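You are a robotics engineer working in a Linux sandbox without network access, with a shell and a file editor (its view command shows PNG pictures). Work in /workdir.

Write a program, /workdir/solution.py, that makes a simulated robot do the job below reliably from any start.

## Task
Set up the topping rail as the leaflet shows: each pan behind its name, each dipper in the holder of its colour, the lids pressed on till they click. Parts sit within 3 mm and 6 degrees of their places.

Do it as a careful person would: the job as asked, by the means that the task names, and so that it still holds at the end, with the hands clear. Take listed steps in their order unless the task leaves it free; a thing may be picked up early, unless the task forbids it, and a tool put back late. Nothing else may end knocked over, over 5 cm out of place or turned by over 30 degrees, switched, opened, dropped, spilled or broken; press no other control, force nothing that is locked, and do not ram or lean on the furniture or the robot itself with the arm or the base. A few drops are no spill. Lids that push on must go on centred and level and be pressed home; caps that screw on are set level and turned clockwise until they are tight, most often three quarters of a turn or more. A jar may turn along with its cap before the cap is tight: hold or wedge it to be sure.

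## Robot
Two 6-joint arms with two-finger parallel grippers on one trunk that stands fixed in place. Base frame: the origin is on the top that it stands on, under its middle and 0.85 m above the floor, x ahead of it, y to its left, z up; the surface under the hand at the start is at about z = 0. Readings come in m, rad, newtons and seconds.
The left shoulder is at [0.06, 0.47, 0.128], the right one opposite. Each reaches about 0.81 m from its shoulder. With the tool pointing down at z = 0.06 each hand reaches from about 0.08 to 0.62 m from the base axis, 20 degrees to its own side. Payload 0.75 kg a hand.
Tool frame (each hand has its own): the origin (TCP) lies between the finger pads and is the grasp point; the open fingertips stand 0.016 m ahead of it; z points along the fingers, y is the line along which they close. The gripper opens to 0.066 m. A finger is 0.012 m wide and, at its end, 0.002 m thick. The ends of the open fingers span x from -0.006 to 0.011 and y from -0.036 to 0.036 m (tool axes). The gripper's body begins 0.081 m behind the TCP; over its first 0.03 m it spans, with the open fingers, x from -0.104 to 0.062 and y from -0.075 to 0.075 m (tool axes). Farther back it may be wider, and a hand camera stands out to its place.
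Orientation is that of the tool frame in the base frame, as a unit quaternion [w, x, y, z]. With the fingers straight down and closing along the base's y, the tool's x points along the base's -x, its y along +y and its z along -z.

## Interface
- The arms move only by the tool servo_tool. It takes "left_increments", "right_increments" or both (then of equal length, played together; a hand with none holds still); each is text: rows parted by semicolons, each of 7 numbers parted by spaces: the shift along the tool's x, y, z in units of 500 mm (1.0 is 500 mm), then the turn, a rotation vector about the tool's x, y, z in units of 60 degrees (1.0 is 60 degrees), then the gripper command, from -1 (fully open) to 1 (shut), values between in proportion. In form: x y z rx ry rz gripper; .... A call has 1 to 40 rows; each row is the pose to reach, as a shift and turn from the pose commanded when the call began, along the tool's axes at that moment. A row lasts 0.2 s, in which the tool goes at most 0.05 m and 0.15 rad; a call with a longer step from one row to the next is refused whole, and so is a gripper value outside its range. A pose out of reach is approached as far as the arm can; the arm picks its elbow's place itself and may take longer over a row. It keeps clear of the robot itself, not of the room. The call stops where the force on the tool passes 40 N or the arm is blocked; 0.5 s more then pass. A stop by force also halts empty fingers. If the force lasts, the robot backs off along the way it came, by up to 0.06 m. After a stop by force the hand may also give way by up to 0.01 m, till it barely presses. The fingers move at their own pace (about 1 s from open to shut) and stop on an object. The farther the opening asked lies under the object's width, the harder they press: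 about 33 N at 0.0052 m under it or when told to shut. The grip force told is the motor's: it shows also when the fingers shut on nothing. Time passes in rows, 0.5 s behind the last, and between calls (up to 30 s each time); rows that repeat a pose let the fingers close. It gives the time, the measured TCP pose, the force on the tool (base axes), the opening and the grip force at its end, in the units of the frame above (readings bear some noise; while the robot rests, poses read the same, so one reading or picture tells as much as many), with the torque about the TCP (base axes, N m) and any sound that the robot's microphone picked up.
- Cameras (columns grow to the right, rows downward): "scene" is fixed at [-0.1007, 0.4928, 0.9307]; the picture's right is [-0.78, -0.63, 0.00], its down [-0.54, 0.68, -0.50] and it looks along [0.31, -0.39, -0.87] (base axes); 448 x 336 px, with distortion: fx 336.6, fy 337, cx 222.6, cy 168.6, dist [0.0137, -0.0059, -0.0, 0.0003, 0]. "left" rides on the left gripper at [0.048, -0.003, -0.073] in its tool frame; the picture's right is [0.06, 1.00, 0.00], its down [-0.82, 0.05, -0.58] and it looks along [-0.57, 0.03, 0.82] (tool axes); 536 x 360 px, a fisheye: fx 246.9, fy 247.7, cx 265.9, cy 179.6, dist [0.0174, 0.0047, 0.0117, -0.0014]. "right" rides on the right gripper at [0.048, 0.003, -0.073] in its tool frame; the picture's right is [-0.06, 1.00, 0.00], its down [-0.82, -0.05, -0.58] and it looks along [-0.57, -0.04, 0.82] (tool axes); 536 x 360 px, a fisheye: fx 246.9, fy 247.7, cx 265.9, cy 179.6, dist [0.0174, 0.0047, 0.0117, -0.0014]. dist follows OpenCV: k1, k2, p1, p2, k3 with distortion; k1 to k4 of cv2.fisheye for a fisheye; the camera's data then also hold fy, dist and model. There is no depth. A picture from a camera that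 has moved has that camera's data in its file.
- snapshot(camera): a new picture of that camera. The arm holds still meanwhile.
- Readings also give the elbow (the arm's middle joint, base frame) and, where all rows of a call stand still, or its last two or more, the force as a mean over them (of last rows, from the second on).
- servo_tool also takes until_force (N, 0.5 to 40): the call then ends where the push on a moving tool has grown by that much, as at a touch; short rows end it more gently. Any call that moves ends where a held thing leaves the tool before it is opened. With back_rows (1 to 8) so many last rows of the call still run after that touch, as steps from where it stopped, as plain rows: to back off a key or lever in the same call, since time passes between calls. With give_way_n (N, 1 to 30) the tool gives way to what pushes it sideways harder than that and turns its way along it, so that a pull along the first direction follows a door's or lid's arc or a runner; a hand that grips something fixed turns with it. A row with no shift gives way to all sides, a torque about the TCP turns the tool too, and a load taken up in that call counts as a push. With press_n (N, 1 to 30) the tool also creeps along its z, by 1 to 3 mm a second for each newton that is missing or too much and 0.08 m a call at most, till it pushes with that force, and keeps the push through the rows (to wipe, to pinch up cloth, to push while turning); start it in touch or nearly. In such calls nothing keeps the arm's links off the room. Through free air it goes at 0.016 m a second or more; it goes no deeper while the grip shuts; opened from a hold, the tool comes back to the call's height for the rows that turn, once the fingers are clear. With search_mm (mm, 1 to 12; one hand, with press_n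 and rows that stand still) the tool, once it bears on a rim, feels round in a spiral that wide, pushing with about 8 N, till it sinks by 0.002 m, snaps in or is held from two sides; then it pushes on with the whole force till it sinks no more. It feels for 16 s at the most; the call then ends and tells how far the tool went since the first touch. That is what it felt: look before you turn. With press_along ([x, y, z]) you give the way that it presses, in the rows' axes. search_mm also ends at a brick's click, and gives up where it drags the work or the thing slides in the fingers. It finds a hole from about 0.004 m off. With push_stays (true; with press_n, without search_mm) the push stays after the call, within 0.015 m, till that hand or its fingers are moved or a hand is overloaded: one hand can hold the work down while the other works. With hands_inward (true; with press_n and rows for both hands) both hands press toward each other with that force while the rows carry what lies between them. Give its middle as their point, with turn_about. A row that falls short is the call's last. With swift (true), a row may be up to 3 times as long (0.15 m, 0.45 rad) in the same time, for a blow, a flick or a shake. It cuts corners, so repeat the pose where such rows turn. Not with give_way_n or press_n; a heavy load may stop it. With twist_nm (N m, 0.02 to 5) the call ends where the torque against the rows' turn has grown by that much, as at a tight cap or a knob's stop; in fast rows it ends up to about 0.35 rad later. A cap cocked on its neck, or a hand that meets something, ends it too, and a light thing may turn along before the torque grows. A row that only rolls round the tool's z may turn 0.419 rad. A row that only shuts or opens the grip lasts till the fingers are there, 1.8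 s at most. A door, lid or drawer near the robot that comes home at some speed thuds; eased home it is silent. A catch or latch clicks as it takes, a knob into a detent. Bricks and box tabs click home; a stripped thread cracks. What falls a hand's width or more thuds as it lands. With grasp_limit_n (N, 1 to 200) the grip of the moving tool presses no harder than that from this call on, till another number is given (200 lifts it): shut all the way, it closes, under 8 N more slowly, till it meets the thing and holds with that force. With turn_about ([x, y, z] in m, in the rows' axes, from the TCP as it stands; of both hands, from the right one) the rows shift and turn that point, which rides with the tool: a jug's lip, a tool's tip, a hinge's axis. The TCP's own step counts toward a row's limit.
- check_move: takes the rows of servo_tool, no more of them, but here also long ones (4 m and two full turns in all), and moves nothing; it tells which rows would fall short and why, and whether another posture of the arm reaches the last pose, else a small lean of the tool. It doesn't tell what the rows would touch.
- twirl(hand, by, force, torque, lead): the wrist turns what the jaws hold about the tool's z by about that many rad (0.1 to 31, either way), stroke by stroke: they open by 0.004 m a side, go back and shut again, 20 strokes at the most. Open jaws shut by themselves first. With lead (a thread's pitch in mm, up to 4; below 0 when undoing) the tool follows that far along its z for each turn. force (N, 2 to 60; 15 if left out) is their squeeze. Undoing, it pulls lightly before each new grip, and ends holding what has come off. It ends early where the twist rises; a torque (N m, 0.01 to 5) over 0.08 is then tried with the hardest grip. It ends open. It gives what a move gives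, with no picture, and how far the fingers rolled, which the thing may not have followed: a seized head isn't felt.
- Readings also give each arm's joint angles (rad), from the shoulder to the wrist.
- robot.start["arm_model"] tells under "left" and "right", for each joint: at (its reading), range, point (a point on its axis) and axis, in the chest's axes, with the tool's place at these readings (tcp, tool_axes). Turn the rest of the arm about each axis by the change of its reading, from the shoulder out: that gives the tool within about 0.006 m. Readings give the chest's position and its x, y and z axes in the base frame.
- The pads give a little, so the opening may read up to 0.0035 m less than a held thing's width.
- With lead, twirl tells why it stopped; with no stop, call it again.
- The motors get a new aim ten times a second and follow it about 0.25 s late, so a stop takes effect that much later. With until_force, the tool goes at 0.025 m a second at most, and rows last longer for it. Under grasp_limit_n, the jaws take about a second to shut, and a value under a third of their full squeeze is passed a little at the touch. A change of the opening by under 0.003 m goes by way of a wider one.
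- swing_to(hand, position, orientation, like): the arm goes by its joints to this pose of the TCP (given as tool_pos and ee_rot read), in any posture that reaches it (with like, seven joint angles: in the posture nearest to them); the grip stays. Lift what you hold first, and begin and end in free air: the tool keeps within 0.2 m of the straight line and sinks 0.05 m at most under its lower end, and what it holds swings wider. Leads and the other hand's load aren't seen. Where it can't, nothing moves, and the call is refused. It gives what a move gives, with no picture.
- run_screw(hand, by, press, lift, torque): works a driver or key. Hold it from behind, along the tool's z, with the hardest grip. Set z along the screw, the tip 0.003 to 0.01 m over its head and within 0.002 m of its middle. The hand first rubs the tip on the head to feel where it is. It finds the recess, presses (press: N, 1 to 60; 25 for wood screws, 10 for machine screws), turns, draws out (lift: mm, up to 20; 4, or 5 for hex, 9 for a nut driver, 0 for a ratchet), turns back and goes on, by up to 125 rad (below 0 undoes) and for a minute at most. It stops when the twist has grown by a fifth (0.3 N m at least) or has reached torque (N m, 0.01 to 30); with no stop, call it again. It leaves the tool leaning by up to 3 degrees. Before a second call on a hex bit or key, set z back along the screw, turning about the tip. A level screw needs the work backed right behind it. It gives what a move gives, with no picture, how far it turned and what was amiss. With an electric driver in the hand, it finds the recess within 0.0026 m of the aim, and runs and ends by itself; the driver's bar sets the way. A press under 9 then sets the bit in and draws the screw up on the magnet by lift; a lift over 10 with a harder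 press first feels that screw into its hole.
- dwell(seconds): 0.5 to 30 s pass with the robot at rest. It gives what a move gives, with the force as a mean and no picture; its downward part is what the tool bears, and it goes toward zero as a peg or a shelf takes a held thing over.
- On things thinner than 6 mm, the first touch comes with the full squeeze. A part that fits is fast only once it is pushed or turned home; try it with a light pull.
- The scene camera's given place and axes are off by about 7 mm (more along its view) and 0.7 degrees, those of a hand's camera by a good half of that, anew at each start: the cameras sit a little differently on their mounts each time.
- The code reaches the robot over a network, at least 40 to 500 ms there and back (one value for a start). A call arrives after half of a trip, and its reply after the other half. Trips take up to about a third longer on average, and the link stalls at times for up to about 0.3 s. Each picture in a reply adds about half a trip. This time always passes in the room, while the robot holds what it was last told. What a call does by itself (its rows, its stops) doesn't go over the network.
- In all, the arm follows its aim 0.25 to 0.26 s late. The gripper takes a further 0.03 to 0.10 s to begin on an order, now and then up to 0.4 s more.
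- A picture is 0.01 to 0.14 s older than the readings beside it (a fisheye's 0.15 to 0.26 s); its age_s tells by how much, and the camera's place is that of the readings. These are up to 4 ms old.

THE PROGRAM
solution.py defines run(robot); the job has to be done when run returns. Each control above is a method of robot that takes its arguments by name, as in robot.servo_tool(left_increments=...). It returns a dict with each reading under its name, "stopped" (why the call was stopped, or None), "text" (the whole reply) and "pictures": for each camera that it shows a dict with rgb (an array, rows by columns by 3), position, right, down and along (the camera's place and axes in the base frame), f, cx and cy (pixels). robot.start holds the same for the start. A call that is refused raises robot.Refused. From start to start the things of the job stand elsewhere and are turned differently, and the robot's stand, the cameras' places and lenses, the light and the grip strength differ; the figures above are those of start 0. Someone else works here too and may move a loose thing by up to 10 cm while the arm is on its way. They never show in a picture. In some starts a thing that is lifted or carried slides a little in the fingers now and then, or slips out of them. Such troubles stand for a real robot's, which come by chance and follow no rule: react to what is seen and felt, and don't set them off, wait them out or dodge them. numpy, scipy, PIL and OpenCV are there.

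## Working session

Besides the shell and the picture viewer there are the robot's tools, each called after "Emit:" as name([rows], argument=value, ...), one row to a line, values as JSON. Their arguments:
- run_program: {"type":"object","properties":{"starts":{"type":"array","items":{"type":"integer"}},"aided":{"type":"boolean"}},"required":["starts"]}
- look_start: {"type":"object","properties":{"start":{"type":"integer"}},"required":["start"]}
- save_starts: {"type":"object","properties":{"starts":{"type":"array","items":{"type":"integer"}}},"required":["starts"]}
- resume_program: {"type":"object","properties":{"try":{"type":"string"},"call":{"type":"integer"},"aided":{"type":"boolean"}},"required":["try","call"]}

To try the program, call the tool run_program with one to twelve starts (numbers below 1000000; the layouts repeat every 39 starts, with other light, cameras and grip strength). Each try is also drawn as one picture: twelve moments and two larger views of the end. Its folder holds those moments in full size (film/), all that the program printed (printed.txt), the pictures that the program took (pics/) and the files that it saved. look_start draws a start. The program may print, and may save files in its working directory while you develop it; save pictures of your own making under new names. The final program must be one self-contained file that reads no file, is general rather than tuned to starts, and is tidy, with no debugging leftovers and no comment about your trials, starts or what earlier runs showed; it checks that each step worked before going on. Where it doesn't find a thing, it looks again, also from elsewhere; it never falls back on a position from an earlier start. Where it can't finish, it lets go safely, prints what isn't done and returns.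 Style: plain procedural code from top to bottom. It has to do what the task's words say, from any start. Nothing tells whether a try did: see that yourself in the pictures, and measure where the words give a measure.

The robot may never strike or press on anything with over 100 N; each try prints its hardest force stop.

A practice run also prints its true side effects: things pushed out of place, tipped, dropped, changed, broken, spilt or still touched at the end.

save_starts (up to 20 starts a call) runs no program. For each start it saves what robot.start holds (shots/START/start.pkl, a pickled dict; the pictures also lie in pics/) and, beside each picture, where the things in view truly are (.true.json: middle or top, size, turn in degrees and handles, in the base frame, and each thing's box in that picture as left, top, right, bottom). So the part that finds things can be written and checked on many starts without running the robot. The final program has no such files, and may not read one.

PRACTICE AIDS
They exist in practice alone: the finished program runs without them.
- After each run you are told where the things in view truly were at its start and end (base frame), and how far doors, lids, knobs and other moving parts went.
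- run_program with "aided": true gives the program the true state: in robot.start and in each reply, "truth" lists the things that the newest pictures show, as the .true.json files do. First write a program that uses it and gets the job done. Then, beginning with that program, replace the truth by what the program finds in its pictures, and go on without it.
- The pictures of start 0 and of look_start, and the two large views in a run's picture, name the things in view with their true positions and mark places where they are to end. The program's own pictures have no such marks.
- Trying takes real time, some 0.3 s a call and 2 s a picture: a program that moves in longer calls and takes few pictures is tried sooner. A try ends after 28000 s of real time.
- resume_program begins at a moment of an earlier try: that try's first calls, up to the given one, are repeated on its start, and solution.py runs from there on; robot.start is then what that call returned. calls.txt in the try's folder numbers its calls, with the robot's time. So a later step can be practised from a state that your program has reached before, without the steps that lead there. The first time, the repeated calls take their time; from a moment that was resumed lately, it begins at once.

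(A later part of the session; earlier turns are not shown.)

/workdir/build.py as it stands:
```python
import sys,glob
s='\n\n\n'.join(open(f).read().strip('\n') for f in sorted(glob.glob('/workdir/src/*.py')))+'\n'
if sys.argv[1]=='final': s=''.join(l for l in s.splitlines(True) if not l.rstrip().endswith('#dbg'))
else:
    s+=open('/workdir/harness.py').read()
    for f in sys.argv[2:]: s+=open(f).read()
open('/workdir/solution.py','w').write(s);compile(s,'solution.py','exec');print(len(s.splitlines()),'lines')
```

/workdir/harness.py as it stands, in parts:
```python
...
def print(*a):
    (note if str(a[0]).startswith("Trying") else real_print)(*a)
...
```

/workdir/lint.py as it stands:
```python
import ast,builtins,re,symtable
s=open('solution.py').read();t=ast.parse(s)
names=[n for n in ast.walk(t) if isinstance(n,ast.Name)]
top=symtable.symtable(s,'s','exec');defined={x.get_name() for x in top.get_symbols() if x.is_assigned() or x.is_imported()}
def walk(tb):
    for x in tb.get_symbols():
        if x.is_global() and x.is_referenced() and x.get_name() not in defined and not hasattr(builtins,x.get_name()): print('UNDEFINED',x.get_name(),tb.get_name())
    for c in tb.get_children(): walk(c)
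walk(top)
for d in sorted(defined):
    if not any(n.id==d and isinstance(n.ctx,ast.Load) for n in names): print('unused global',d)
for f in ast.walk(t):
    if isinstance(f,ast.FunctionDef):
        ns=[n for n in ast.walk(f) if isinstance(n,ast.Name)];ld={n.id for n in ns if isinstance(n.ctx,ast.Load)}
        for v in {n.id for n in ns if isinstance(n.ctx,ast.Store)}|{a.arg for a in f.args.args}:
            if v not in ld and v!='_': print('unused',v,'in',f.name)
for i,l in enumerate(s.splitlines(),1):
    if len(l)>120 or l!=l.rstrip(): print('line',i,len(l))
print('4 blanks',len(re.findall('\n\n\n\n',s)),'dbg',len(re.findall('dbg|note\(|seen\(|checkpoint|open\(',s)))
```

```bash
cd /workdir && python - <<'E'
s=open('solution.py').read()
import re
for m in re.finditer(r'\n{4,}',s):
    print(s[:m.start()].count('\n'), repr(s[m.start()-100:m.end()+100]))
E
diff final_v1.py solution.py
```

```text
530 'n snap_to_edges(views, shape, max(tries, key=lambda t: t[0])[1], T, spread, others, (1.3, 1.0, 1.0))\n\n\n\ndef fit_lengthwise(views, shape, T, spread, others):\n    """The best pose and its share. A long shap'
279c279
<             "solid": [body, cap],
---
>             "solid": [body, cap], "length": np.array([1, 0, 0]),
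293c293
<             "opaque": [box(0.0064, 0.0564, 0.0006, 0.0134)], "solid": [body],
---
>             "opaque": [box(0.0064, 0.0564, 0.0006, 0.0134)], "solid": [body], "length": np.array([0, 1, 0]),
351c351
<                                for low, high in entry["solid"]])
---
>                                for low, high in entry["solid"] if max(high - low) > 0.02])
533a534,546
> 
> def fit_lengthwise(views, shape, T, spread, others):
>     """The best pose and its share. A long shape is tried farther along too, as its sides match all along that way."""
>     near, _, share = fit(views, shape, T, spread, others)
>     tries = [(share + 0.03, near, share)]
>     for shift in np.arange(-0.06, 0.061, 0.004) if "length" in shape else ():
>         start = near @ pose(shift * shape["length"])
>         far, _, far_share = snap_to_edges(views, shape, start, start, spread, others, (3.0, 2.0, 1.3, 1.0))
>         if np.linalg.norm(gap(far, near)[:3]) > 0.005:
>             tries.append((far_share - 0.5 * abs(shift), far, far_share))
>     return max(tries, key=lambda entry: entry[0])[1:]
> 
> 
645a659,662
> def fingers_at(T, opening):
>     return carry(T, np.vstack([finger_points(opening, side) for side in (-1, 1)]))
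> 
> 
647c664
<     return distances(carry(T, np.vstack([finger_points(opening, side) for side in (-1, 1)])), boxes).min()
---
>     return distances(fingers_at(T, opening), boxes).min()
652c669
<     points = carry(T, np.vstack([finger_points(opening, side) for side in (-1, 1)]))
---
>     points = fingers_at(T, opening)
1065a1083,1084
> # The score of a find that needs no closer look, and the share of matched edges at which a thing counts as seen.
> PLAIN, SEEN = 1.65, 0.52
1137c1156
<             if distances(carry(T, shape["core"]), taken).min() > 0.001:
---
>             if distances(carry(T, shape["core"]), taken).min() > (-0.004 if merit + share > PLAIN else 0.001):
1140c1159
<             if score > 1.65 and is_new(job, kind, colour, T):
---
>             if score > PLAIN and is_new(job, kind, colour, T):
1238c1257
< LOOK_HEIGHT, TRAY = 0.055, 0.006
---
> LOOK_HEIGHT, TRAY, TRAY_RIM = 0.055, 0.006, 0.009
1295a1315,1330
> def tray_map(job, views):
>     """A map of the distance from the nearest tray."""
>     green = (map_of(views, "green", TRAY, screens(job))[0] > 75).astype(np.uint8)
>     bare = np.ones_like(green)
>     for outline in cv2.findContours(green, cv2.RETR_EXTERNAL, cv2.CHAIN_APPROX_SIMPLE)[0]:
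>         if cv2.contourArea(outline) > 0.003 / CELL ** 2:
>             cv2.fillConvexPoly(bare, cv2.convexHull(outline), 0)
>     return CELL * cv2.distanceTransform(bare, cv2.DIST_L2, 5)
> 
> 
> def off_trays(job, points):
>     """How far points are from the nearest tray, seen from above."""
>     cells = np.round((points[:, :2] - [MAP_X[0], MAP_Y[0]]) / CELL).astype(int) + MARGIN
>     return job["trays"][tuple(np.clip(cells, 0, np.array(job["trays"].shape) - 1).T)]
> 
> 
1300c1335,1339
<     return cost if cost == np.inf else cost + 250 * max(0.0, 0.012 - foot_room(hand, T, opening))
---
>     if cost == np.inf:
>         return cost
>     fingers = fingers_at(T, opening)
>     in_rim = np.minimum(TRAY_RIM - fingers[:, 2], 0.005 - off_trays(job, fingers)).max()
>     return cost + 250 * max(0.0, 0.012 - foot_room(hand, T, opening)) + 400 * max(0.0, in_rim)
1339,1340c1378
<         cells = np.round((carry(flat(x, y, 0, yaw), foot)[:, :2] - [MAP_X[0], MAP_Y[0]]) / CELL).astype(int)
<         green = job["trays"][tuple(cells.T + MARGIN)]
---
>         green = off_trays(job, carry(flat(x, y, 0, yaw), foot)) == 0
1413,1415d1450
< SEEN = 0.52
< 
< 
1459,1460c1494,1495
<     T, _, share = fit([view], thing["shape"], guess, spread, screens(job, thing))
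<     if share < SEEN:
---
>     T, share = fit_lengthwise([view], thing["shape"], guess, spread, screens(job, thing))
>     if share < SEEN or np.linalg.norm(gap(T, guess)[:3]) > 0.014:
1547,1548c1582,1583
<     shape, seat, others = thing["shape"], thing["seat"], screens(job, thing)
<     seated, _, share = fit(views, shape, job["rail"]["pose"] @ seat, spread_of(0.003, 0.0003, 0.15, 2.5), others)
---
>     shape, seat, others = thing["shape"], job["rail"]["pose"] @ thing["seat"], screens(job, thing)
>     seated, share = fit_lengthwise(views, shape, seat, spread_of(0.003, 0.0003, 0.15, 2.5), others)
1789c1824
<     job["trays"] = map_of(views, "green", TRAY, screens(job))[0] > 75
---
>     job["trays"] = tray_map(job, views)
```

```bash
cd /workdir && grep -n "def fit_lengthwise" src/*.py && python - <<'E'
import re,glob
for f in glob.glob('src/*.py'):
    s=open(f).read()
    t=re.sub(r'\n{4,}','\n\n\n',s)
    if t!=s: print(f); open(f,'w').write(t)
E
python build.py final && python lint.py 2>/dev/null; sed -n 1,520p solution.py
```

```text
src/d_see.py:184:def fit_lengthwise(views, shape, T, spread, others):
src/d_see.py
1978 lines
unused global run
4 blanks 0 dbg 0
"""Sets up the topping rail: ice packs, support bars, pans, lids and dippers, in the leaflet's order.

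The arms are first calibrated on pictures of the rail, and the hand cameras survey the counter. Each part is then
located from close by, gripped, measured in the hand, lined up against the rail in the same picture, set in and
inspected. What is moved, slips or sits badly is looked for and done again.
"""
from itertools import product

import cv2
import numpy as np
from scipy.optimize import linear_sum_assignment
from scipy.spatial.transform import Rotation

HANDS = ("left", "right")
SIDE, OTHER = {"left": 1.0, "right": -1.0}, {"left": "right", "right": "left"}
UP = np.array([0.0, 0.0, 1.0])


# ---------------------------------------------------------------- poses (4 x 4 matrices)

def pose(place=(0.0, 0.0, 0.0), turn=None):
    T = np.eye(4)
    T[:3, 3] = place
    if turn is not None:
        T[:3, :3] = turn
    return T


def spin(axis, angle):
    """Rotation matrix about axis 0, 1 or 2."""
    c, s = np.cos(angle), np.sin(angle)
    i, j = (axis + 1) % 3, (axis + 2) % 3
    R = np.eye(3)
    R[i, i], R[i, j], R[j, i], R[j, j] = c, -s, s, c
    return R


def flat(x, y, z, yaw=0.0):
    return pose((x, y, z), spin(2, yaw))


def inverse(T):
    return pose(-T[:3, :3].T @ T[:3, 3], T[:3, :3].T)


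def carry(T, points):
    return np.asarray(points) @ T[:3, :3].T + T[:3, 3]


def nudged(T, step):
    """T shifted by step[:3] and turned about its own origin by step[3:], in the outer axes."""
    return pose(T[:3, 3] + step[:3], Rotation.from_rotvec(step[3:]).as_matrix() @ T[:3, :3])


def gap(A, B):
    """The step that takes B to A."""
    return np.r_[A[:3, 3] - B[:3, 3], Rotation.from_matrix(A[:3, :3] @ B[:3, :3].T).as_rotvec()]


def raised(T, height):
    return pose(T[:3, 3] + height * UP, T[:3, :3])


def yaw_of(T):
    return np.arctan2(T[1, 0] - T[0, 1], T[0, 0] + T[1, 1])


def tilt_of(T):
    return np.arccos(np.clip(T[2, 2], -1, 1))


def unit(v):
    return v / (np.linalg.norm(v, axis=-1, keepdims=True) + 1e-12)


def pointing(yaw, lean=0.0, bank=0.0):
    """Tool axes: fingers down, the camera facing along yaw, the fingers leaning that way by lean."""
    return spin(2, yaw) @ np.diag([-1.0, 1.0, -1.0]) @ spin(1, -lean) @ spin(0, bank)


# ---------------------------------------------------------------- the arms
# An arm's errors are 17 numbers: six joint offsets, the camera's step on its mount (six),
# and the shift (three) and tilt (two) of the arm's foot.

SHOULDER = {hand: np.array([0.06, 0.47 * SIDE[hand], 0.128]) for hand in HANDS}
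UPPER_ARM, FOREARM, WRIST_TO_TCP = np.array([0.05955, 0.0, 0.3]), 0.3, 0.1998
JOINT_LOW = np.array([-3.054, -1.815, 0.035, -3.054, -1.832, -3.054])
JOINT_HIGH = np.array([3.054, 1.221, 3.106, 3.054, 2.199, 3.054])
ERROR_SIZES = np.array([15, 6, 5, 50, 40, 40, 4, 3.5, 5, 5, 5, 3, 6, 3, 1, 4, 7]) * 1e-3
MOUNT = {hand: pose((0.0479, -0.003 * SIDE[hand], -0.073),
                    spin(2, -0.0605 * SIDE[hand]) @ spin(1, -0.6126) @ spin(2, np.pi / 2)) for hand in HANDS}


def elbow_and_tool(hand, joints):
    turn = -SIDE[hand]
    upper = spin(2, turn * joints[0]) @ spin(1, joints[1])
    fore = upper @ spin(1, joints[2])
    axes = fore @ spin(2, turn * joints[3]) @ spin(1, joints[4]) @ spin(2, turn * joints[5])
    elbow = SHOULDER[hand] + upper @ UPPER_ARM
    return elbow, pose(elbow + FOREARM * fore[:, 2] + WRIST_TO_TCP * axes[:, 2], axes)


def tool_at(hand, joints):
    return elbow_and_tool(hand, joints)[1]


def joints_at(hand, T):
    """Elbow-up joint angles for a tool pose; the arm is straight where the pose is out of reach."""
    turn, upper = -SIDE[hand], np.linalg.norm(UPPER_ARM)
    wrist = T[:3, 3] - WRIST_TO_TCP * T[:3, 2] - SHOULDER[hand]
    bend = np.arccos(np.clip((wrist @ wrist - upper ** 2 - FOREARM ** 2) / (2 * upper * FOREARM), -1, 1))
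    crank, waist = np.arctan2(UPPER_ARM[0], UPPER_ARM[2]), np.arctan2(wrist[1], wrist[0])
    shoulder = (np.arctan2(np.hypot(*wrist[:2]), wrist[2]) - crank
                - np.arctan2(FOREARM * np.sin(bend), upper + FOREARM * np.cos(bend)))
    M = (spin(2, waist) @ spin(1, shoulder + bend + crank)).T @ T[:3, :3]
    return np.array([turn * waist, shoulder, bend + crank, turn * np.arctan2(M[1, 2], M[0, 2]),
                     np.arccos(np.clip(M[2, 2], -1, 1)), turn * np.arctan2(M[2, 1], -M[2, 0])])


def footing(hand, errors):
    return nudged(pose(SHOULDER[hand]), np.r_[errors[12:], 0]) @ pose(-SHOULDER[hand])


def true_tool(hand, joints, errors):
    return footing(hand, errors) @ tool_at(hand, joints + errors[:6])


def true_mount(hand, errors):
    return nudged(MOUNT[hand], errors[6:12])


def true_camera(hand, joints, errors):
    return true_tool(hand, joints, errors) @ true_mount(hand, errors)


def motor_joints(hand, T, errors):
    """What the motors have to read for the tool to be truly at T."""
    return joints_at(hand, inverse(footing(hand, errors)) @ T) - errors[:6]


# A finger's cross sections: z, least x, greatest x, inner y and outer y (from the tip's inner face).
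FINGER = np.array([[0.016, -0.0035, 0.0085, 0.0003, 0.002], [0.0, -0.009, 0.012, 0.0018, 0.0085],
                   [-0.02, -0.016, 0.016, 0.0038, 0.018], [-0.03, -0.02, 0.02, 0.0048, 0.022],
                   [-0.05, -0.028, 0.029, 0.0068, 0.026], [-0.075, -0.028, 0.029, 0.0075, 0.026]])
FINGERTIP, WIDEST = 0.016, 0.066


def finger_points(opening, side, levels=14):
    z = np.linspace(FINGERTIP, FINGER[-1, 0], levels)
    x0, x1, y0, y1 = (np.interp(-z, -FINGER[:, 0], FINGER[:, k]) for k in (1, 2, 3, 4))
    return np.vstack([np.c_[x, side * (opening / 2 + y), z] for x in (x0, (x0 + x1) / 2, x1) for y in (y0, y1)])


# ---------------------------------------------------------------- shapes
# A shape's edges are rows of: point, direction, the normals of the two faces that meet there
# (zero on see-through things), the edge's rounding, and 1 where it shows only as an outline.

def edge_rows(points, along, first=(0, 0, 0), second=(0, 0, 0), rounding=0.0, outline_only=0):
    n = len(points)
    vectors = [np.broadcast_to(np.asarray(v, float), (n, 3)) for v in (points, along, first, second)]
    return np.c_[np.hstack(vectors), np.full(n, rounding), np.full(n, outline_only)]


def line(a, b, step=0.004, **faces):
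    a, b = np.array(a, float), np.array(b, float)
    n = max(2, int(round(np.linalg.norm(b - a) / step)))
    return edge_rows(a + (b - a) * (np.arange(n)[:, None] + 0.5) / n, unit(b - a), **faces)


def circle(x, y, z, radius, cap=0, wall=0, outline_only=0, n=24):
    """cap and wall give the signs of the flat face's and the round face's normals."""
    angle = (np.arange(n) + 0.5) * 2 * np.pi / n
    out = np.c_[np.cos(angle), np.sin(angle), np.zeros(n)]
    return edge_rows([x, y, z] + radius * out, np.cross(UP, out), cap * UP, wall * out, 0.0, outline_only)


def rounded_frame(a, b, radius, z, step=0.004):
    rows = []
    for k in range(4):
        R = spin(2, k * np.pi / 2)
        u, v = (a, b) if k % 2 == 0 else (b, a)
        rows.append(line(R @ [u, radius - v, z], R @ [u, v - radius, z], step))
        rows.append(circle(*(R @ [u - radius, v - radius, z]), radius, n=12)[3 * k:3 * k + 3])
    return np.vstack(rows)


def box_edges(low, high, rounding=0.0, step=0.004, outline_only=0):
    ends, rows = (np.array(low) + rounding, np.array(high) - rounding), []
    for k in range(3):
        i, j = (k + 1) % 3, (k + 2) % 3
        for u in (0, 1):
            for v in (0, 1):
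                a, b = ends[0].copy(), ends[1].copy()
                a[i] = b[i] = ends[u][i]
                a[j] = b[j] = ends[v][j]
                rows.append(line(a, b, np.broadcast_to(step, 3)[k], first=np.eye(3)[i] * (2 * u - 1),
                                 second=np.eye(3)[j] * (2 * v - 1), rounding=rounding, outline_only=outline_only))
    return np.vstack(rows)


def bevelled_edges(low, high, bevel, step):
    """The edges of a box on which each face meets a bevel."""
    rows, sharp = [], box_edges(low + bevel, high - bevel, 0.0, step)
    points, along, first, second = (sharp[:, k:k + 3] for k in (0, 3, 6, 9))
    for face in (first, second):
        rows.append(edge_rows(points + bevel * face, along, face, unit(first + second)))
    return np.vstack(rows)


def patch(half_x, half_y, z, x=0.0, y=0.0, count=(4, 5)):
    u, v = np.meshgrid(np.linspace(-half_x, half_x, count[0]), np.linspace(-half_y, half_y, count[1]))
    return np.c_[x + u.ravel(), y + v.ravel(), np.full(u.size, z)]


def box(half_x, half_y, bottom, top, x=0.0, y=0.0):
    return np.array([x - half_x, y - half_y, bottom]), np.array([x + half_x, y + half_y, top])


def shell(low, high, step=0.016):
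    axes = [np.linspace(a, b, max(2, int(np.ceil((b - a) / step)) + 1)) for a, b in zip(low, high)]
    grid = np.stack(np.meshgrid(*axes), -1).reshape(-1, 3)
    return grid[((grid == low) | (grid == high)).any(1)]


# The rail's frame: x runs along it from the black holder to the red one, y from the holders to the well.
RIM, FLOOR, LEDGE, WELL_Y, HOLDER_Y, POCKET_X, POCKET_FLOOR = 0.085, 0.006, 0.022, 0.0273, -0.0602, 0.045, 0.071
SLOT_X = {"black": -0.09, "yellow": 0.0, "red": 0.09}
PACK_X, PAN_SEAT, LID_SEAT = 0.0626, 0.0355, 0.0465
FLANGE, PLATE, GRIP_Y = 0.0525, 0.008, 0.0174


def rail_shape():
    end, inner_end, wall, inner_wall, front = 0.1404, 0.1287, 0.0606, 0.0485, -0.0882
    rows = [line([-end, front, z], [end, front, z], 0.009) for z in (0, LEDGE)]
    rows.append(line([-end, WELL_Y + wall, 0], [end, WELL_Y + wall, 0], 0.012))
    for s in (-1, 1):
        outside, inside, lip = WELL_Y + s * wall, WELL_Y + s * inner_wall, WELL_Y + s * 0.0574
        rows += [line([-end, outside, RIM], [end, outside, RIM], 0.005),
                 line([-inner_end, inside, FLOOR], [inner_end, inside, FLOOR], 0.012),
                 line([s * end, WELL_Y - wall, RIM], [s * end, WELL_Y + wall, RIM], 0.005),
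                 line([s * inner_end, WELL_Y - inner_wall, RIM], [s * inner_end, WELL_Y + inner_wall, RIM], 0.005),
                 line([s * inner_end, WELL_Y - inner_wall, FLOOR], [s * inner_end, WELL_Y + inner_wall, FLOOR], 0.01),
                 line([s * end, front, LEDGE], [s * end, WELL_Y - wall, LEDGE], 0.007),
                 line([s * end, front, 0], [s * end, WELL_Y + wall, 0], 0.012),
                 line([s * end, WELL_Y - wall, LEDGE], [s * end, WELL_Y - wall, RIM], 0.008),
                 line([s * end, WELL_Y + wall, 0], [s * end, WELL_Y + wall, RIM], 0.01)]
        stops = [-inner_end, -POCKET_X - 0.0075, -POCKET_X + 0.0075, POCKET_X - 0.0075, POCKET_X + 0.0075, inner_end]
        for k in range(5):
            y = lip if k % 2 else inside
            rows.append(line([stops[k], y, RIM], [stops[k + 1], y, RIM], 0.005))
        rows += [line([x, inside, RIM], [x, lip, RIM], 0.003) for x in stops[1:5]]
    for x in SLOT_X.values():
        rows += [circle(x, HOLDER_Y, z, radius, cap, side, 1)
                 for z, cap in ((0.034, 1), (LEDGE, -1)) for radius, side in ((0.024, 1), (0.021, -1))]
    walls = [box(end, (wall - inner_wall) / 2, 0, RIM, y=WELL_Y + s * (wall + inner_wall) / 2) for s in (-1, 1)]
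    walls += [box((end - inner_end) / 2, wall, 0, RIM, s * (end + inner_end) / 2, WELL_Y) for s in (-1, 1)]
    walls += [box(end, 0.0275, 0, LEDGE, y=-0.0607), box(end, wall, 0, FLOOR, y=WELL_Y)]
    edges = np.vstack(rows)
    marks = [("edge", edges[edges[:, 2] == z][::3], weight) for z, weight in ((RIM, 1.0), (LEDGE, 0.5))]
    marks += [(colour, circle(SLOT_X[colour], HOLDER_Y, 0.027, 0.0225, n=12), 0.2) for colour in ("red", "yellow")]
    return {"edges": edges, "opaque": walls, "solid": walls + [box(0.115, 0.024, 0, 0.034, y=HOLDER_Y)], "marks": marks}


def leaflet_shape():
    """An easel: the origin is the middle of the sheet's lower edge, and it leans back along y."""
    corners = np.array([[-0.21, 0.135, 0.265], [-0.21, 0, 0], [0.21, 0, 0], [0.21, 0.135, 0.265]])
    fronts = np.r_[np.arange(0, 0.08, 0.008), 0.08, 0.1, 0.12, 0.14]
    steps = [box(0.212, 0.1 - y / 2, 0, 1.97 * back, y=0.1 + y / 2) for y, back in zip(fronts, fronts[1:])]
    sheet = np.vstack([patch(0.2, 0, z, y=z / 1.97, count=(12, 1)) for z in (0.012, 0.055)])
    beside = np.vstack([patch(0.2, 0, 0.012, y=-0.02, count=(8, 1)), patch(0.228, 0.01, 0.012, count=(2, 4))])
    return {"edges": np.vstack([line(a, b, 0.008) for a, b in zip(corners, corners[1:])]), "opaque": steps[2::2],
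            "solid": steps, "marks": [("edge", line(corners[1], corners[2], 0.012), 0.6), ("paper", sheet, 0.6),
                                      ("paper", beside, -0.5)]}


def pack_shape():
    body, cap = box(0.0545, 0.0268, 0, 0.022), box(0.003, 0.006, 0.005, 0.017, 0.057)
    return {"edges": box_edges(*body, 0.004, outline_only=1), "opaque": [box(0.052, 0.024, 0.002, 0.02)],
            "solid": [body, cap], "length": np.array([1, 0, 0]),
            "marks": [("edge", rounded_frame(0.054, 0.026, 0.004, 0.019, 0.008), 0.3),
                      ("blue", patch(0.049, 0.022, 0.019, count=(7, 4)), 0.8),
                      ("blue", rounded_frame(0.066, 0.039, 0.01, 0.019, 0.02), -0.5)]}


def bar_shape():
    body = box(0.007, 0.057, 0, 0.014)
    sides = [np.vstack([line([x, -0.057, z], [x, 0.057, z], 0.008) for x in (-0.007, 0.007)]) for z in (0, 0.012)]
    ends = np.vstack([line([-0.006, y, 0.012], [0.006, y, 0.012]) for y in (-0.057, 0.057)])
    beyond = np.vstack([line([x, s * 0.065, 0.012], [x, s * 0.085, 0.012], 0.007)
                        for x in (-0.007, 0.007) for s in (-1, 1)])
    middle = patch(0.002, 0.05, 0.012, count=(2, 6))
    return {"edges": bevelled_edges(*body, 0.0008, (0.0016, 0.005, 0.004)),
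            "opaque": [box(0.0064, 0.0564, 0.0006, 0.0134)], "solid": [body], "length": np.array([0, 1, 0]),
            "marks": [("edge", sides[0], 0.4), ("edge", sides[1], 0.8), ("edge", ends, 0.3), ("edge", beyond, -0.5),
                      ("green", middle, -0.5), ("blue", middle, -0.5)]}


def pan_shape(colour):
    flange, food = (0.0443, 0.0543, 0.014, FLANGE), (0.0314, 0.0414, 0.0065, 0.03)
    return {"edges": np.vstack([rounded_frame(*flange), rounded_frame(*food)]),
            "opaque": [box(0.029, 0.039, 0.003, 0.026)], "solid": [box(0.0443, 0.0543, 0, 0.053)],
            "marks": [("edge", rounded_frame(*flange, 0.01), 0.4), ("edge", rounded_frame(*food, 0.01), 0.3),
                      (colour, patch(0.026, 0.036, 0.03, count=(5, 6)), 0.8),
                      (colour, rounded_frame(0.046, 0.056, 0.01, 0.03, 0.02), -0.6)]}


def lid_shape():
    plate, plug, handle = (0.0441, 0.0541, 0.014), (0.0339, 0.0439, 0.008), box(0.0064, 0.0193, PLATE, 0.0273)
    rows = [rounded_frame(*plate, PLATE), rounded_frame(*plug, 0.0058), box_edges(*handle, 0.0003, 0.003)]
    return {"edges": np.vstack(rows), "opaque": [handle], "solid": [box(0.0441, 0.0541, 0, PLATE + 0.001), handle],
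            "marks": [("edge", rounded_frame(*plate, PLATE, 0.01), 0.6),
                      ("edge", rounded_frame(*plug, PLATE, 0.01), 0.3),
                      ("edge", rounded_frame(0.0065, 0.0195, 0.001, 0.027, 0.006), 0.3),
                      ("white", patch(0.003, 0.016, 0.027, count=(2, 6)), 0.3),
                      ("white", rounded_frame(0.022, 0.034, 0.005, 0.027, 0.015), -0.2)]}


def fallen_dipper(colour):
    """The marks of a dipper that lies on the back of its handle, and its pose among them."""
    sides = [line([s * x, a, z], [s * x, b, z], 0.006) for s in (-1, 1)
             for x, a, b, z in ((0.0185, -0.057, -0.028, 0.019), (0.007, -0.022, 0.057, 0.007))]
    around = np.vstack([patch(0.017, 0.017, 0.007, y=0.035, count=(2, 4)),
                        patch(0.004, 0.01, 0.007, y=-0.005, count=(2, 2))])
    marks = [("edge", np.vstack(sides), 0.8), (colour, patch(0.003, 0.017, 0.007, y=0.035, count=(2, 6)), 0.7),
             (colour, around, -0.4)]
    return marks, pose((0, -0.058, 0.0188), spin(0, np.radians(-87.5)))


def dipper_shape(colour):
    grip = box(0.0076, 0.005, 0.0712, 0.1153, y=GRIP_Y)
    rows = [circle(0, 0, 0.0297, 0.0183, 1, 1), circle(0, 0, 0.0005, 0.0188, -1, 1, 1),
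            box_edges(*grip, 0.0022, 0.003, 1)]
    rows += [line([x, GRIP_Y, 0.035], [x, GRIP_Y, 0.068]) for x in (-0.0064, 0.0064)]
    heights = (0.085, 0.105)
    on_grip = np.vstack([patch(0.003, 0.001, z, y=GRIP_Y, count=(3, 2)) for z in heights])
    around = np.vstack([circle(0, GRIP_Y, z, 0.025, n=8) for z in heights])
    return {"edges": np.vstack(rows),
            "opaque": [box(0.006, 0.004, 0.073, 0.113, y=GRIP_Y), box(0.013, 0.013, 0, 0.027)],
            "solid": [box(0.019, 0.019, 0, 0.03), box(0.0095, 0.008, 0.03, 0.1153, y=GRIP_Y)],
            "marks": [("edge", circle(0, 0, 0.03, 0.0183), 0.8), (colour, on_grip, 0.7), (colour, around, -0.4)],
            "fallen": [fallen_dipper(colour)]}


SHAPES = {("rail", None): rail_shape(), ("leaflet", None): leaflet_shape(), ("pack", None): pack_shape(),
          ("bar", None): bar_shape(), ("lid", None): lid_shape(),
          **{("pan", colour): pan_shape(colour) for colour in SLOT_X},
          **{("dipper", colour): dipper_shape(colour) for colour in SLOT_X}}
for entry in SHAPES.values():
    entry["hull"] = np.vstack([shell(low, high, 0.02) for low, high in entry["solid"]])
    entry["core"] = np.vstack([shell(0.8 * low + 0.2 * high, 0.2 * low + 0.8 * high, 0.02)
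                               for low, high in entry["solid"] if max(high - low) > 0.02])


# ---------------------------------------------------------------- pictures

SLOPE_UNIT = 0.01


def to_pixels(view, camera, points):
    X = (points - camera[:3, 3]) @ camera[:3, :3]
    r = np.hypot(X[..., 0], X[..., 1]) + 1e-12
    angle = np.arctan2(r, X[..., 2])
    scale = angle * np.polyval(view["bend"], np.minimum(angle, 1.3) ** 2) / r
    return view["middle"] + view["focal"] * X[..., :2] * scale[..., None]


def look_up(image, pixels):
    shape = pixels.shape[:-1]
    found = cv2.remap(image, pixels.reshape(shape[0], -1, 2).astype(np.float32), None, cv2.INTER_LINEAR)
    return found.reshape(shape + image.shape[2:])


def soft_step(values, low, high):
    return np.clip((values - low) / (high - low), 0, 1)


def colour_maps(rgb):
    """How well each pixel fits each colour, from 0 to 1."""
    r, g, b = cv2.split(cv2.GaussianBlur(rgb.astype(np.float32), (0, 0), 1.0))
    light = (r + g + b) / 3
    total = 3 * light + 15
    red = soft_step((r - g - np.abs(g - b)) / total, 0.02, 0.09)
    plain = 1 - soft_step(np.ptp([r, g, b], axis=0) / total, 0.07, 0.12)
    return {"red": red, "yellow": soft_step((g - b - 2 * np.maximum(g - r, 0)) / total, 0.07, 0.15) * (1 - red),
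            "blue": soft_step((b - r) / total, 0.12, 0.22),
            "green": soft_step((g - np.maximum(r, b)) / total, 0.03, 0.08),
            "black": soft_step(-light, -52, -32) * (1 - red), "white": soft_step(light, 110, 160) * plain,
            "paper": soft_step(light, 95, 130) * soft_step((r - b) / total, -0.02, 0.0)}


def softened(rgb):
    return cv2.GaussianBlur(16 * np.sqrt(rgb.astype(np.float32) + 8), (0, 0), 0.7)


def make_view(picture, hand, opening, errors):
    """A hand camera's picture with its lens, the motors' angles, its slopes and the part clear of the fingers."""
    left, _, right = np.linalg.svd(np.c_[picture["right"], picture["down"], picture["along"]])
    rgb = np.asarray(picture["rgb"])
    view = {"hand": hand, "joints": joints_at(hand, pose(picture["position"], left @ right) @ inverse(MOUNT[hand])),
            "bend": np.r_[picture["dist"][::-1], 1], "middle": np.array([picture["cx"], picture["cy"]]),
            "focal": np.array([picture["f"], picture["fy"]]), "rgb": rgb}
    rows, columns = np.indices(rgb.shape[:2])
    hidden = (np.hypot(columns - picture["cx"], rows - picture["cy"]) > 1.1 * picture["f"]).astype(np.uint8)
    for side in (-1, 1):
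        outline = to_pixels(view, true_mount(hand, errors), finger_points(opening, side))
        cv2.fillConvexPoly(hidden, cv2.convexHull(np.round(outline).astype(np.int32)), 1)
    view["clear"] = 1 - cv2.dilate(hidden, np.ones((7, 7), np.uint8)).astype(np.float32)
    slopes = [cv2.Sobel(softened(rgb), cv2.CV_32F, 1 - k, k, scale=0.125) for k in (0, 1)]
    view["slopes"] = [np.round(slope / SLOPE_UNIT).astype(np.int16) for slope in slopes]
    view["grain"] = 0.5 * np.median(np.sqrt((slopes[0] ** 2).mean(2))[view["clear"] > 0])
    view["camera"] = true_camera(hand, view["joints"], errors)
    return view


def shadowed(eye, points, solids):
    """Which points lie behind one of the boxes (pose, low corner, high corner), seen from eye."""
    hit = np.zeros(len(points), bool)
    for T, low, high in solids:
        start = (eye - T[:3, 3]) @ T[:3, :3]
        way = (points - eye) @ T[:3, :3] + 1e-12
        a, b = (np.array(low) + 4e-4 - start) / way, (np.array(high) - 4e-4 - start) / way
        enter, leave = np.minimum(a, b).max(1), np.maximum(a, b).min(1)
        hit |= (enter < leave) & (enter < 1) & (leave > 0)
    return hit


def solids_of(shape, T):
    return [(T, low, high) for low, high in shape["opaque"]]


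def visible_edges(view, shape, T, others):
    """The edge points that a view shows: places, pixels, pixel normals, and pixels moved per step of T."""
    rows, camera, eye = shape["edges"], view["camera"], view["camera"][:3, 3]
    points = carry(T, rows[:, :3])
    along, first, second = (rows[:, k:k + 3] @ T[:3, :3].T for k in (3, 6, 9))
    sight = unit(eye - points)
    front1, front2 = (first * sight).sum(1) >= 0, (second * sight).sum(1) >= 0
    outline = front1 != front2
    side = unit(np.cross(along, sight))
    side *= np.sign((side * (first + second)).sum(1))[:, None]
    points = points + rows[:, 12:13] * np.where(outline[:, None], side, unit(first + second))
    keep = (outline | front1 & (rows[:, 13] == 0)) & (np.abs((along * sight).sum(1)) < 0.96)
    pixels = to_pixels(view, camera, points)
    keep &= look_up(view["clear"], pixels[:, None])[:, 0] > 0.99
    keep &= ~shadowed(eye, points, solids_of(shape, T) + others)
    points, pixels, along = points[keep], pixels[keep], along[keep]
    motion = (to_pixels(view, camera, points[:, None] + 1e-5 * np.eye(3)) - pixels[:, None]) / 1e-5
    tangent = unit(np.einsum("ni,nij->nj", along, motion))
    normal = np.c_[tangent[:, 1], -tangent[:, 0]]
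    gain = np.einsum("nij,nj->ni", motion, normal)
    return points, pixels, normal, np.c_[gain, np.cross(points - T[:3, 3], gain)]


def edge_peaks(view, pixels, normal, reach):
    """Offsets (pixels along the normal) and strengths of the strongest edges near each point."""
    steps, count = np.arange(-reach, reach + 1), np.arange(len(pixels))[:, None]
    tangent = np.c_[-normal[:, 1], normal[:, 0]]
    grid = (pixels[:, None, None] + steps[None, :, None, None] * normal[:, None, None]
            + np.arange(-2, 3)[None, None, :, None] * tangent[:, None, None])
    slope = sum(look_up(view["slopes"][k], grid).mean(2) * normal[:, k, None, None] for k in (0, 1))
    slope = SLOPE_UNIT * np.sqrt((slope ** 2).mean(2)) * (look_up(view["clear"], grid[:, :, 2]) > 0.5)
    inner = slope[:, 1:-1]
    peaks = np.where((inner > slope[:, :-2]) & (inner >= slope[:, 2:]), inner, 0)
    best = np.argsort(-peaks, 1)[:, :5]
    before, at, after = slope[count, best], slope[count, best + 1], slope[count, best + 2]
    shift = np.clip(0.5 * (before - after) / np.minimum(before - 2 * at + after, -1e-6), -0.5, 0.5)
    return steps[best + 1] + shift, np.maximum(peaks[count, best] - view["grain"], 0)


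def matched(offsets, strengths, expected, spread):
    """The offset that each point is drawn to, and its weight (0 to 1)."""
    share = strengths / (strengths + 2) * np.exp(-0.5 * ((offsets - expected[:, None]) / spread) ** 2)
    total = share.sum(1) + 1e-9
    return (share * offsets).sum(1) / total, np.minimum(1, 1.3 * total / (total + 0.3))


def spread_of(across, up, tilt, yaw):
    """Covariance of a pose's step, from its deviations in m and degrees."""
    return np.diag(np.r_[across, across, up, np.radians([tilt, tilt, yaw])] ** 2)


def likely_poses(views, shape, T, spread, others):
    """A few poses, drawn at random about T, at which many of the shape's edges meet edges of the pictures."""
    draws = np.random.default_rng(0).standard_normal((2000, 6)) * np.linspace(0, 1.5, 2000)[:, None] ** 0.5
    steps, merit = draws @ np.linalg.cholesky(spread).T, 0.0
    turns, count = Rotation.from_rotvec(steps[:, 3:]).as_matrix(), 0
    for view in views:
        points, _, normal, _ = visible_edges(view, shape, T, others)
        if len(points) < 8:
            continue
        pick = slice(None, None, 1 + len(points) * len(views) // 200)
        moved = (points[pick] - T[:3, 3]) @ turns.transpose(0, 2, 1) + T[:3, 3] + steps[:, None, :3]
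        pixels = to_pixels(view, view["camera"], moved)
        slope = sum(look_up(cv2.GaussianBlur(view["slopes"][k], (0, 0), 2.0), pixels) * normal[pick, k, None]
                    for k in (0, 1))
        slope = SLOPE_UNIT * np.sqrt((slope ** 2).mean(2))
        merit = merit + (slope / (slope + 1.5) * look_up(view["clear"], pixels)).sum(1)
        count += pixels.shape[1]
    best = np.argsort(-merit / max(count, 1) + 0.002 * (draws ** 2).sum(1))[:4]
    return [nudged(T, steps[k]) for k in best]


def snap_to_edges(views, shape, T, prior, spread, others, widths):
    """Draws T onto the pictures' edges. Gives the pose, its information matrix and the share of matched points."""
    stiffness, information, share = np.linalg.inv(spread), np.zeros((6, 6)), 0.0
    for width in widths:
        found = []
        for view in views:
            _, pixels, normal, gain = visible_edges(view, shape, T, others)
            if len(pixels) >= 8:
                found.append((gain,) + edge_peaks(view, pixels, normal, int(2.5 * width + 2)))
        if not found:
            return T, np.zeros((6, 6)), 0.0
        gain, offsets, strengths = (np.vstack(column) for column in zip(*found))
        step, pull, trust = np.zeros(6), stiffness @ gap(prior, T), 0.3 / width ** 2
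        for _ in range(5):
            offset, weight = matched(offsets, strengths, gain @ step, width)
            information = trust * gain.T @ (gain * weight[:, None])
            step = np.linalg.solve(information + stiffness, trust * gain.T @ (weight * offset) + pull)
        T, share = nudged(T, step), weight.sum() / (len(weight) + 5)
```

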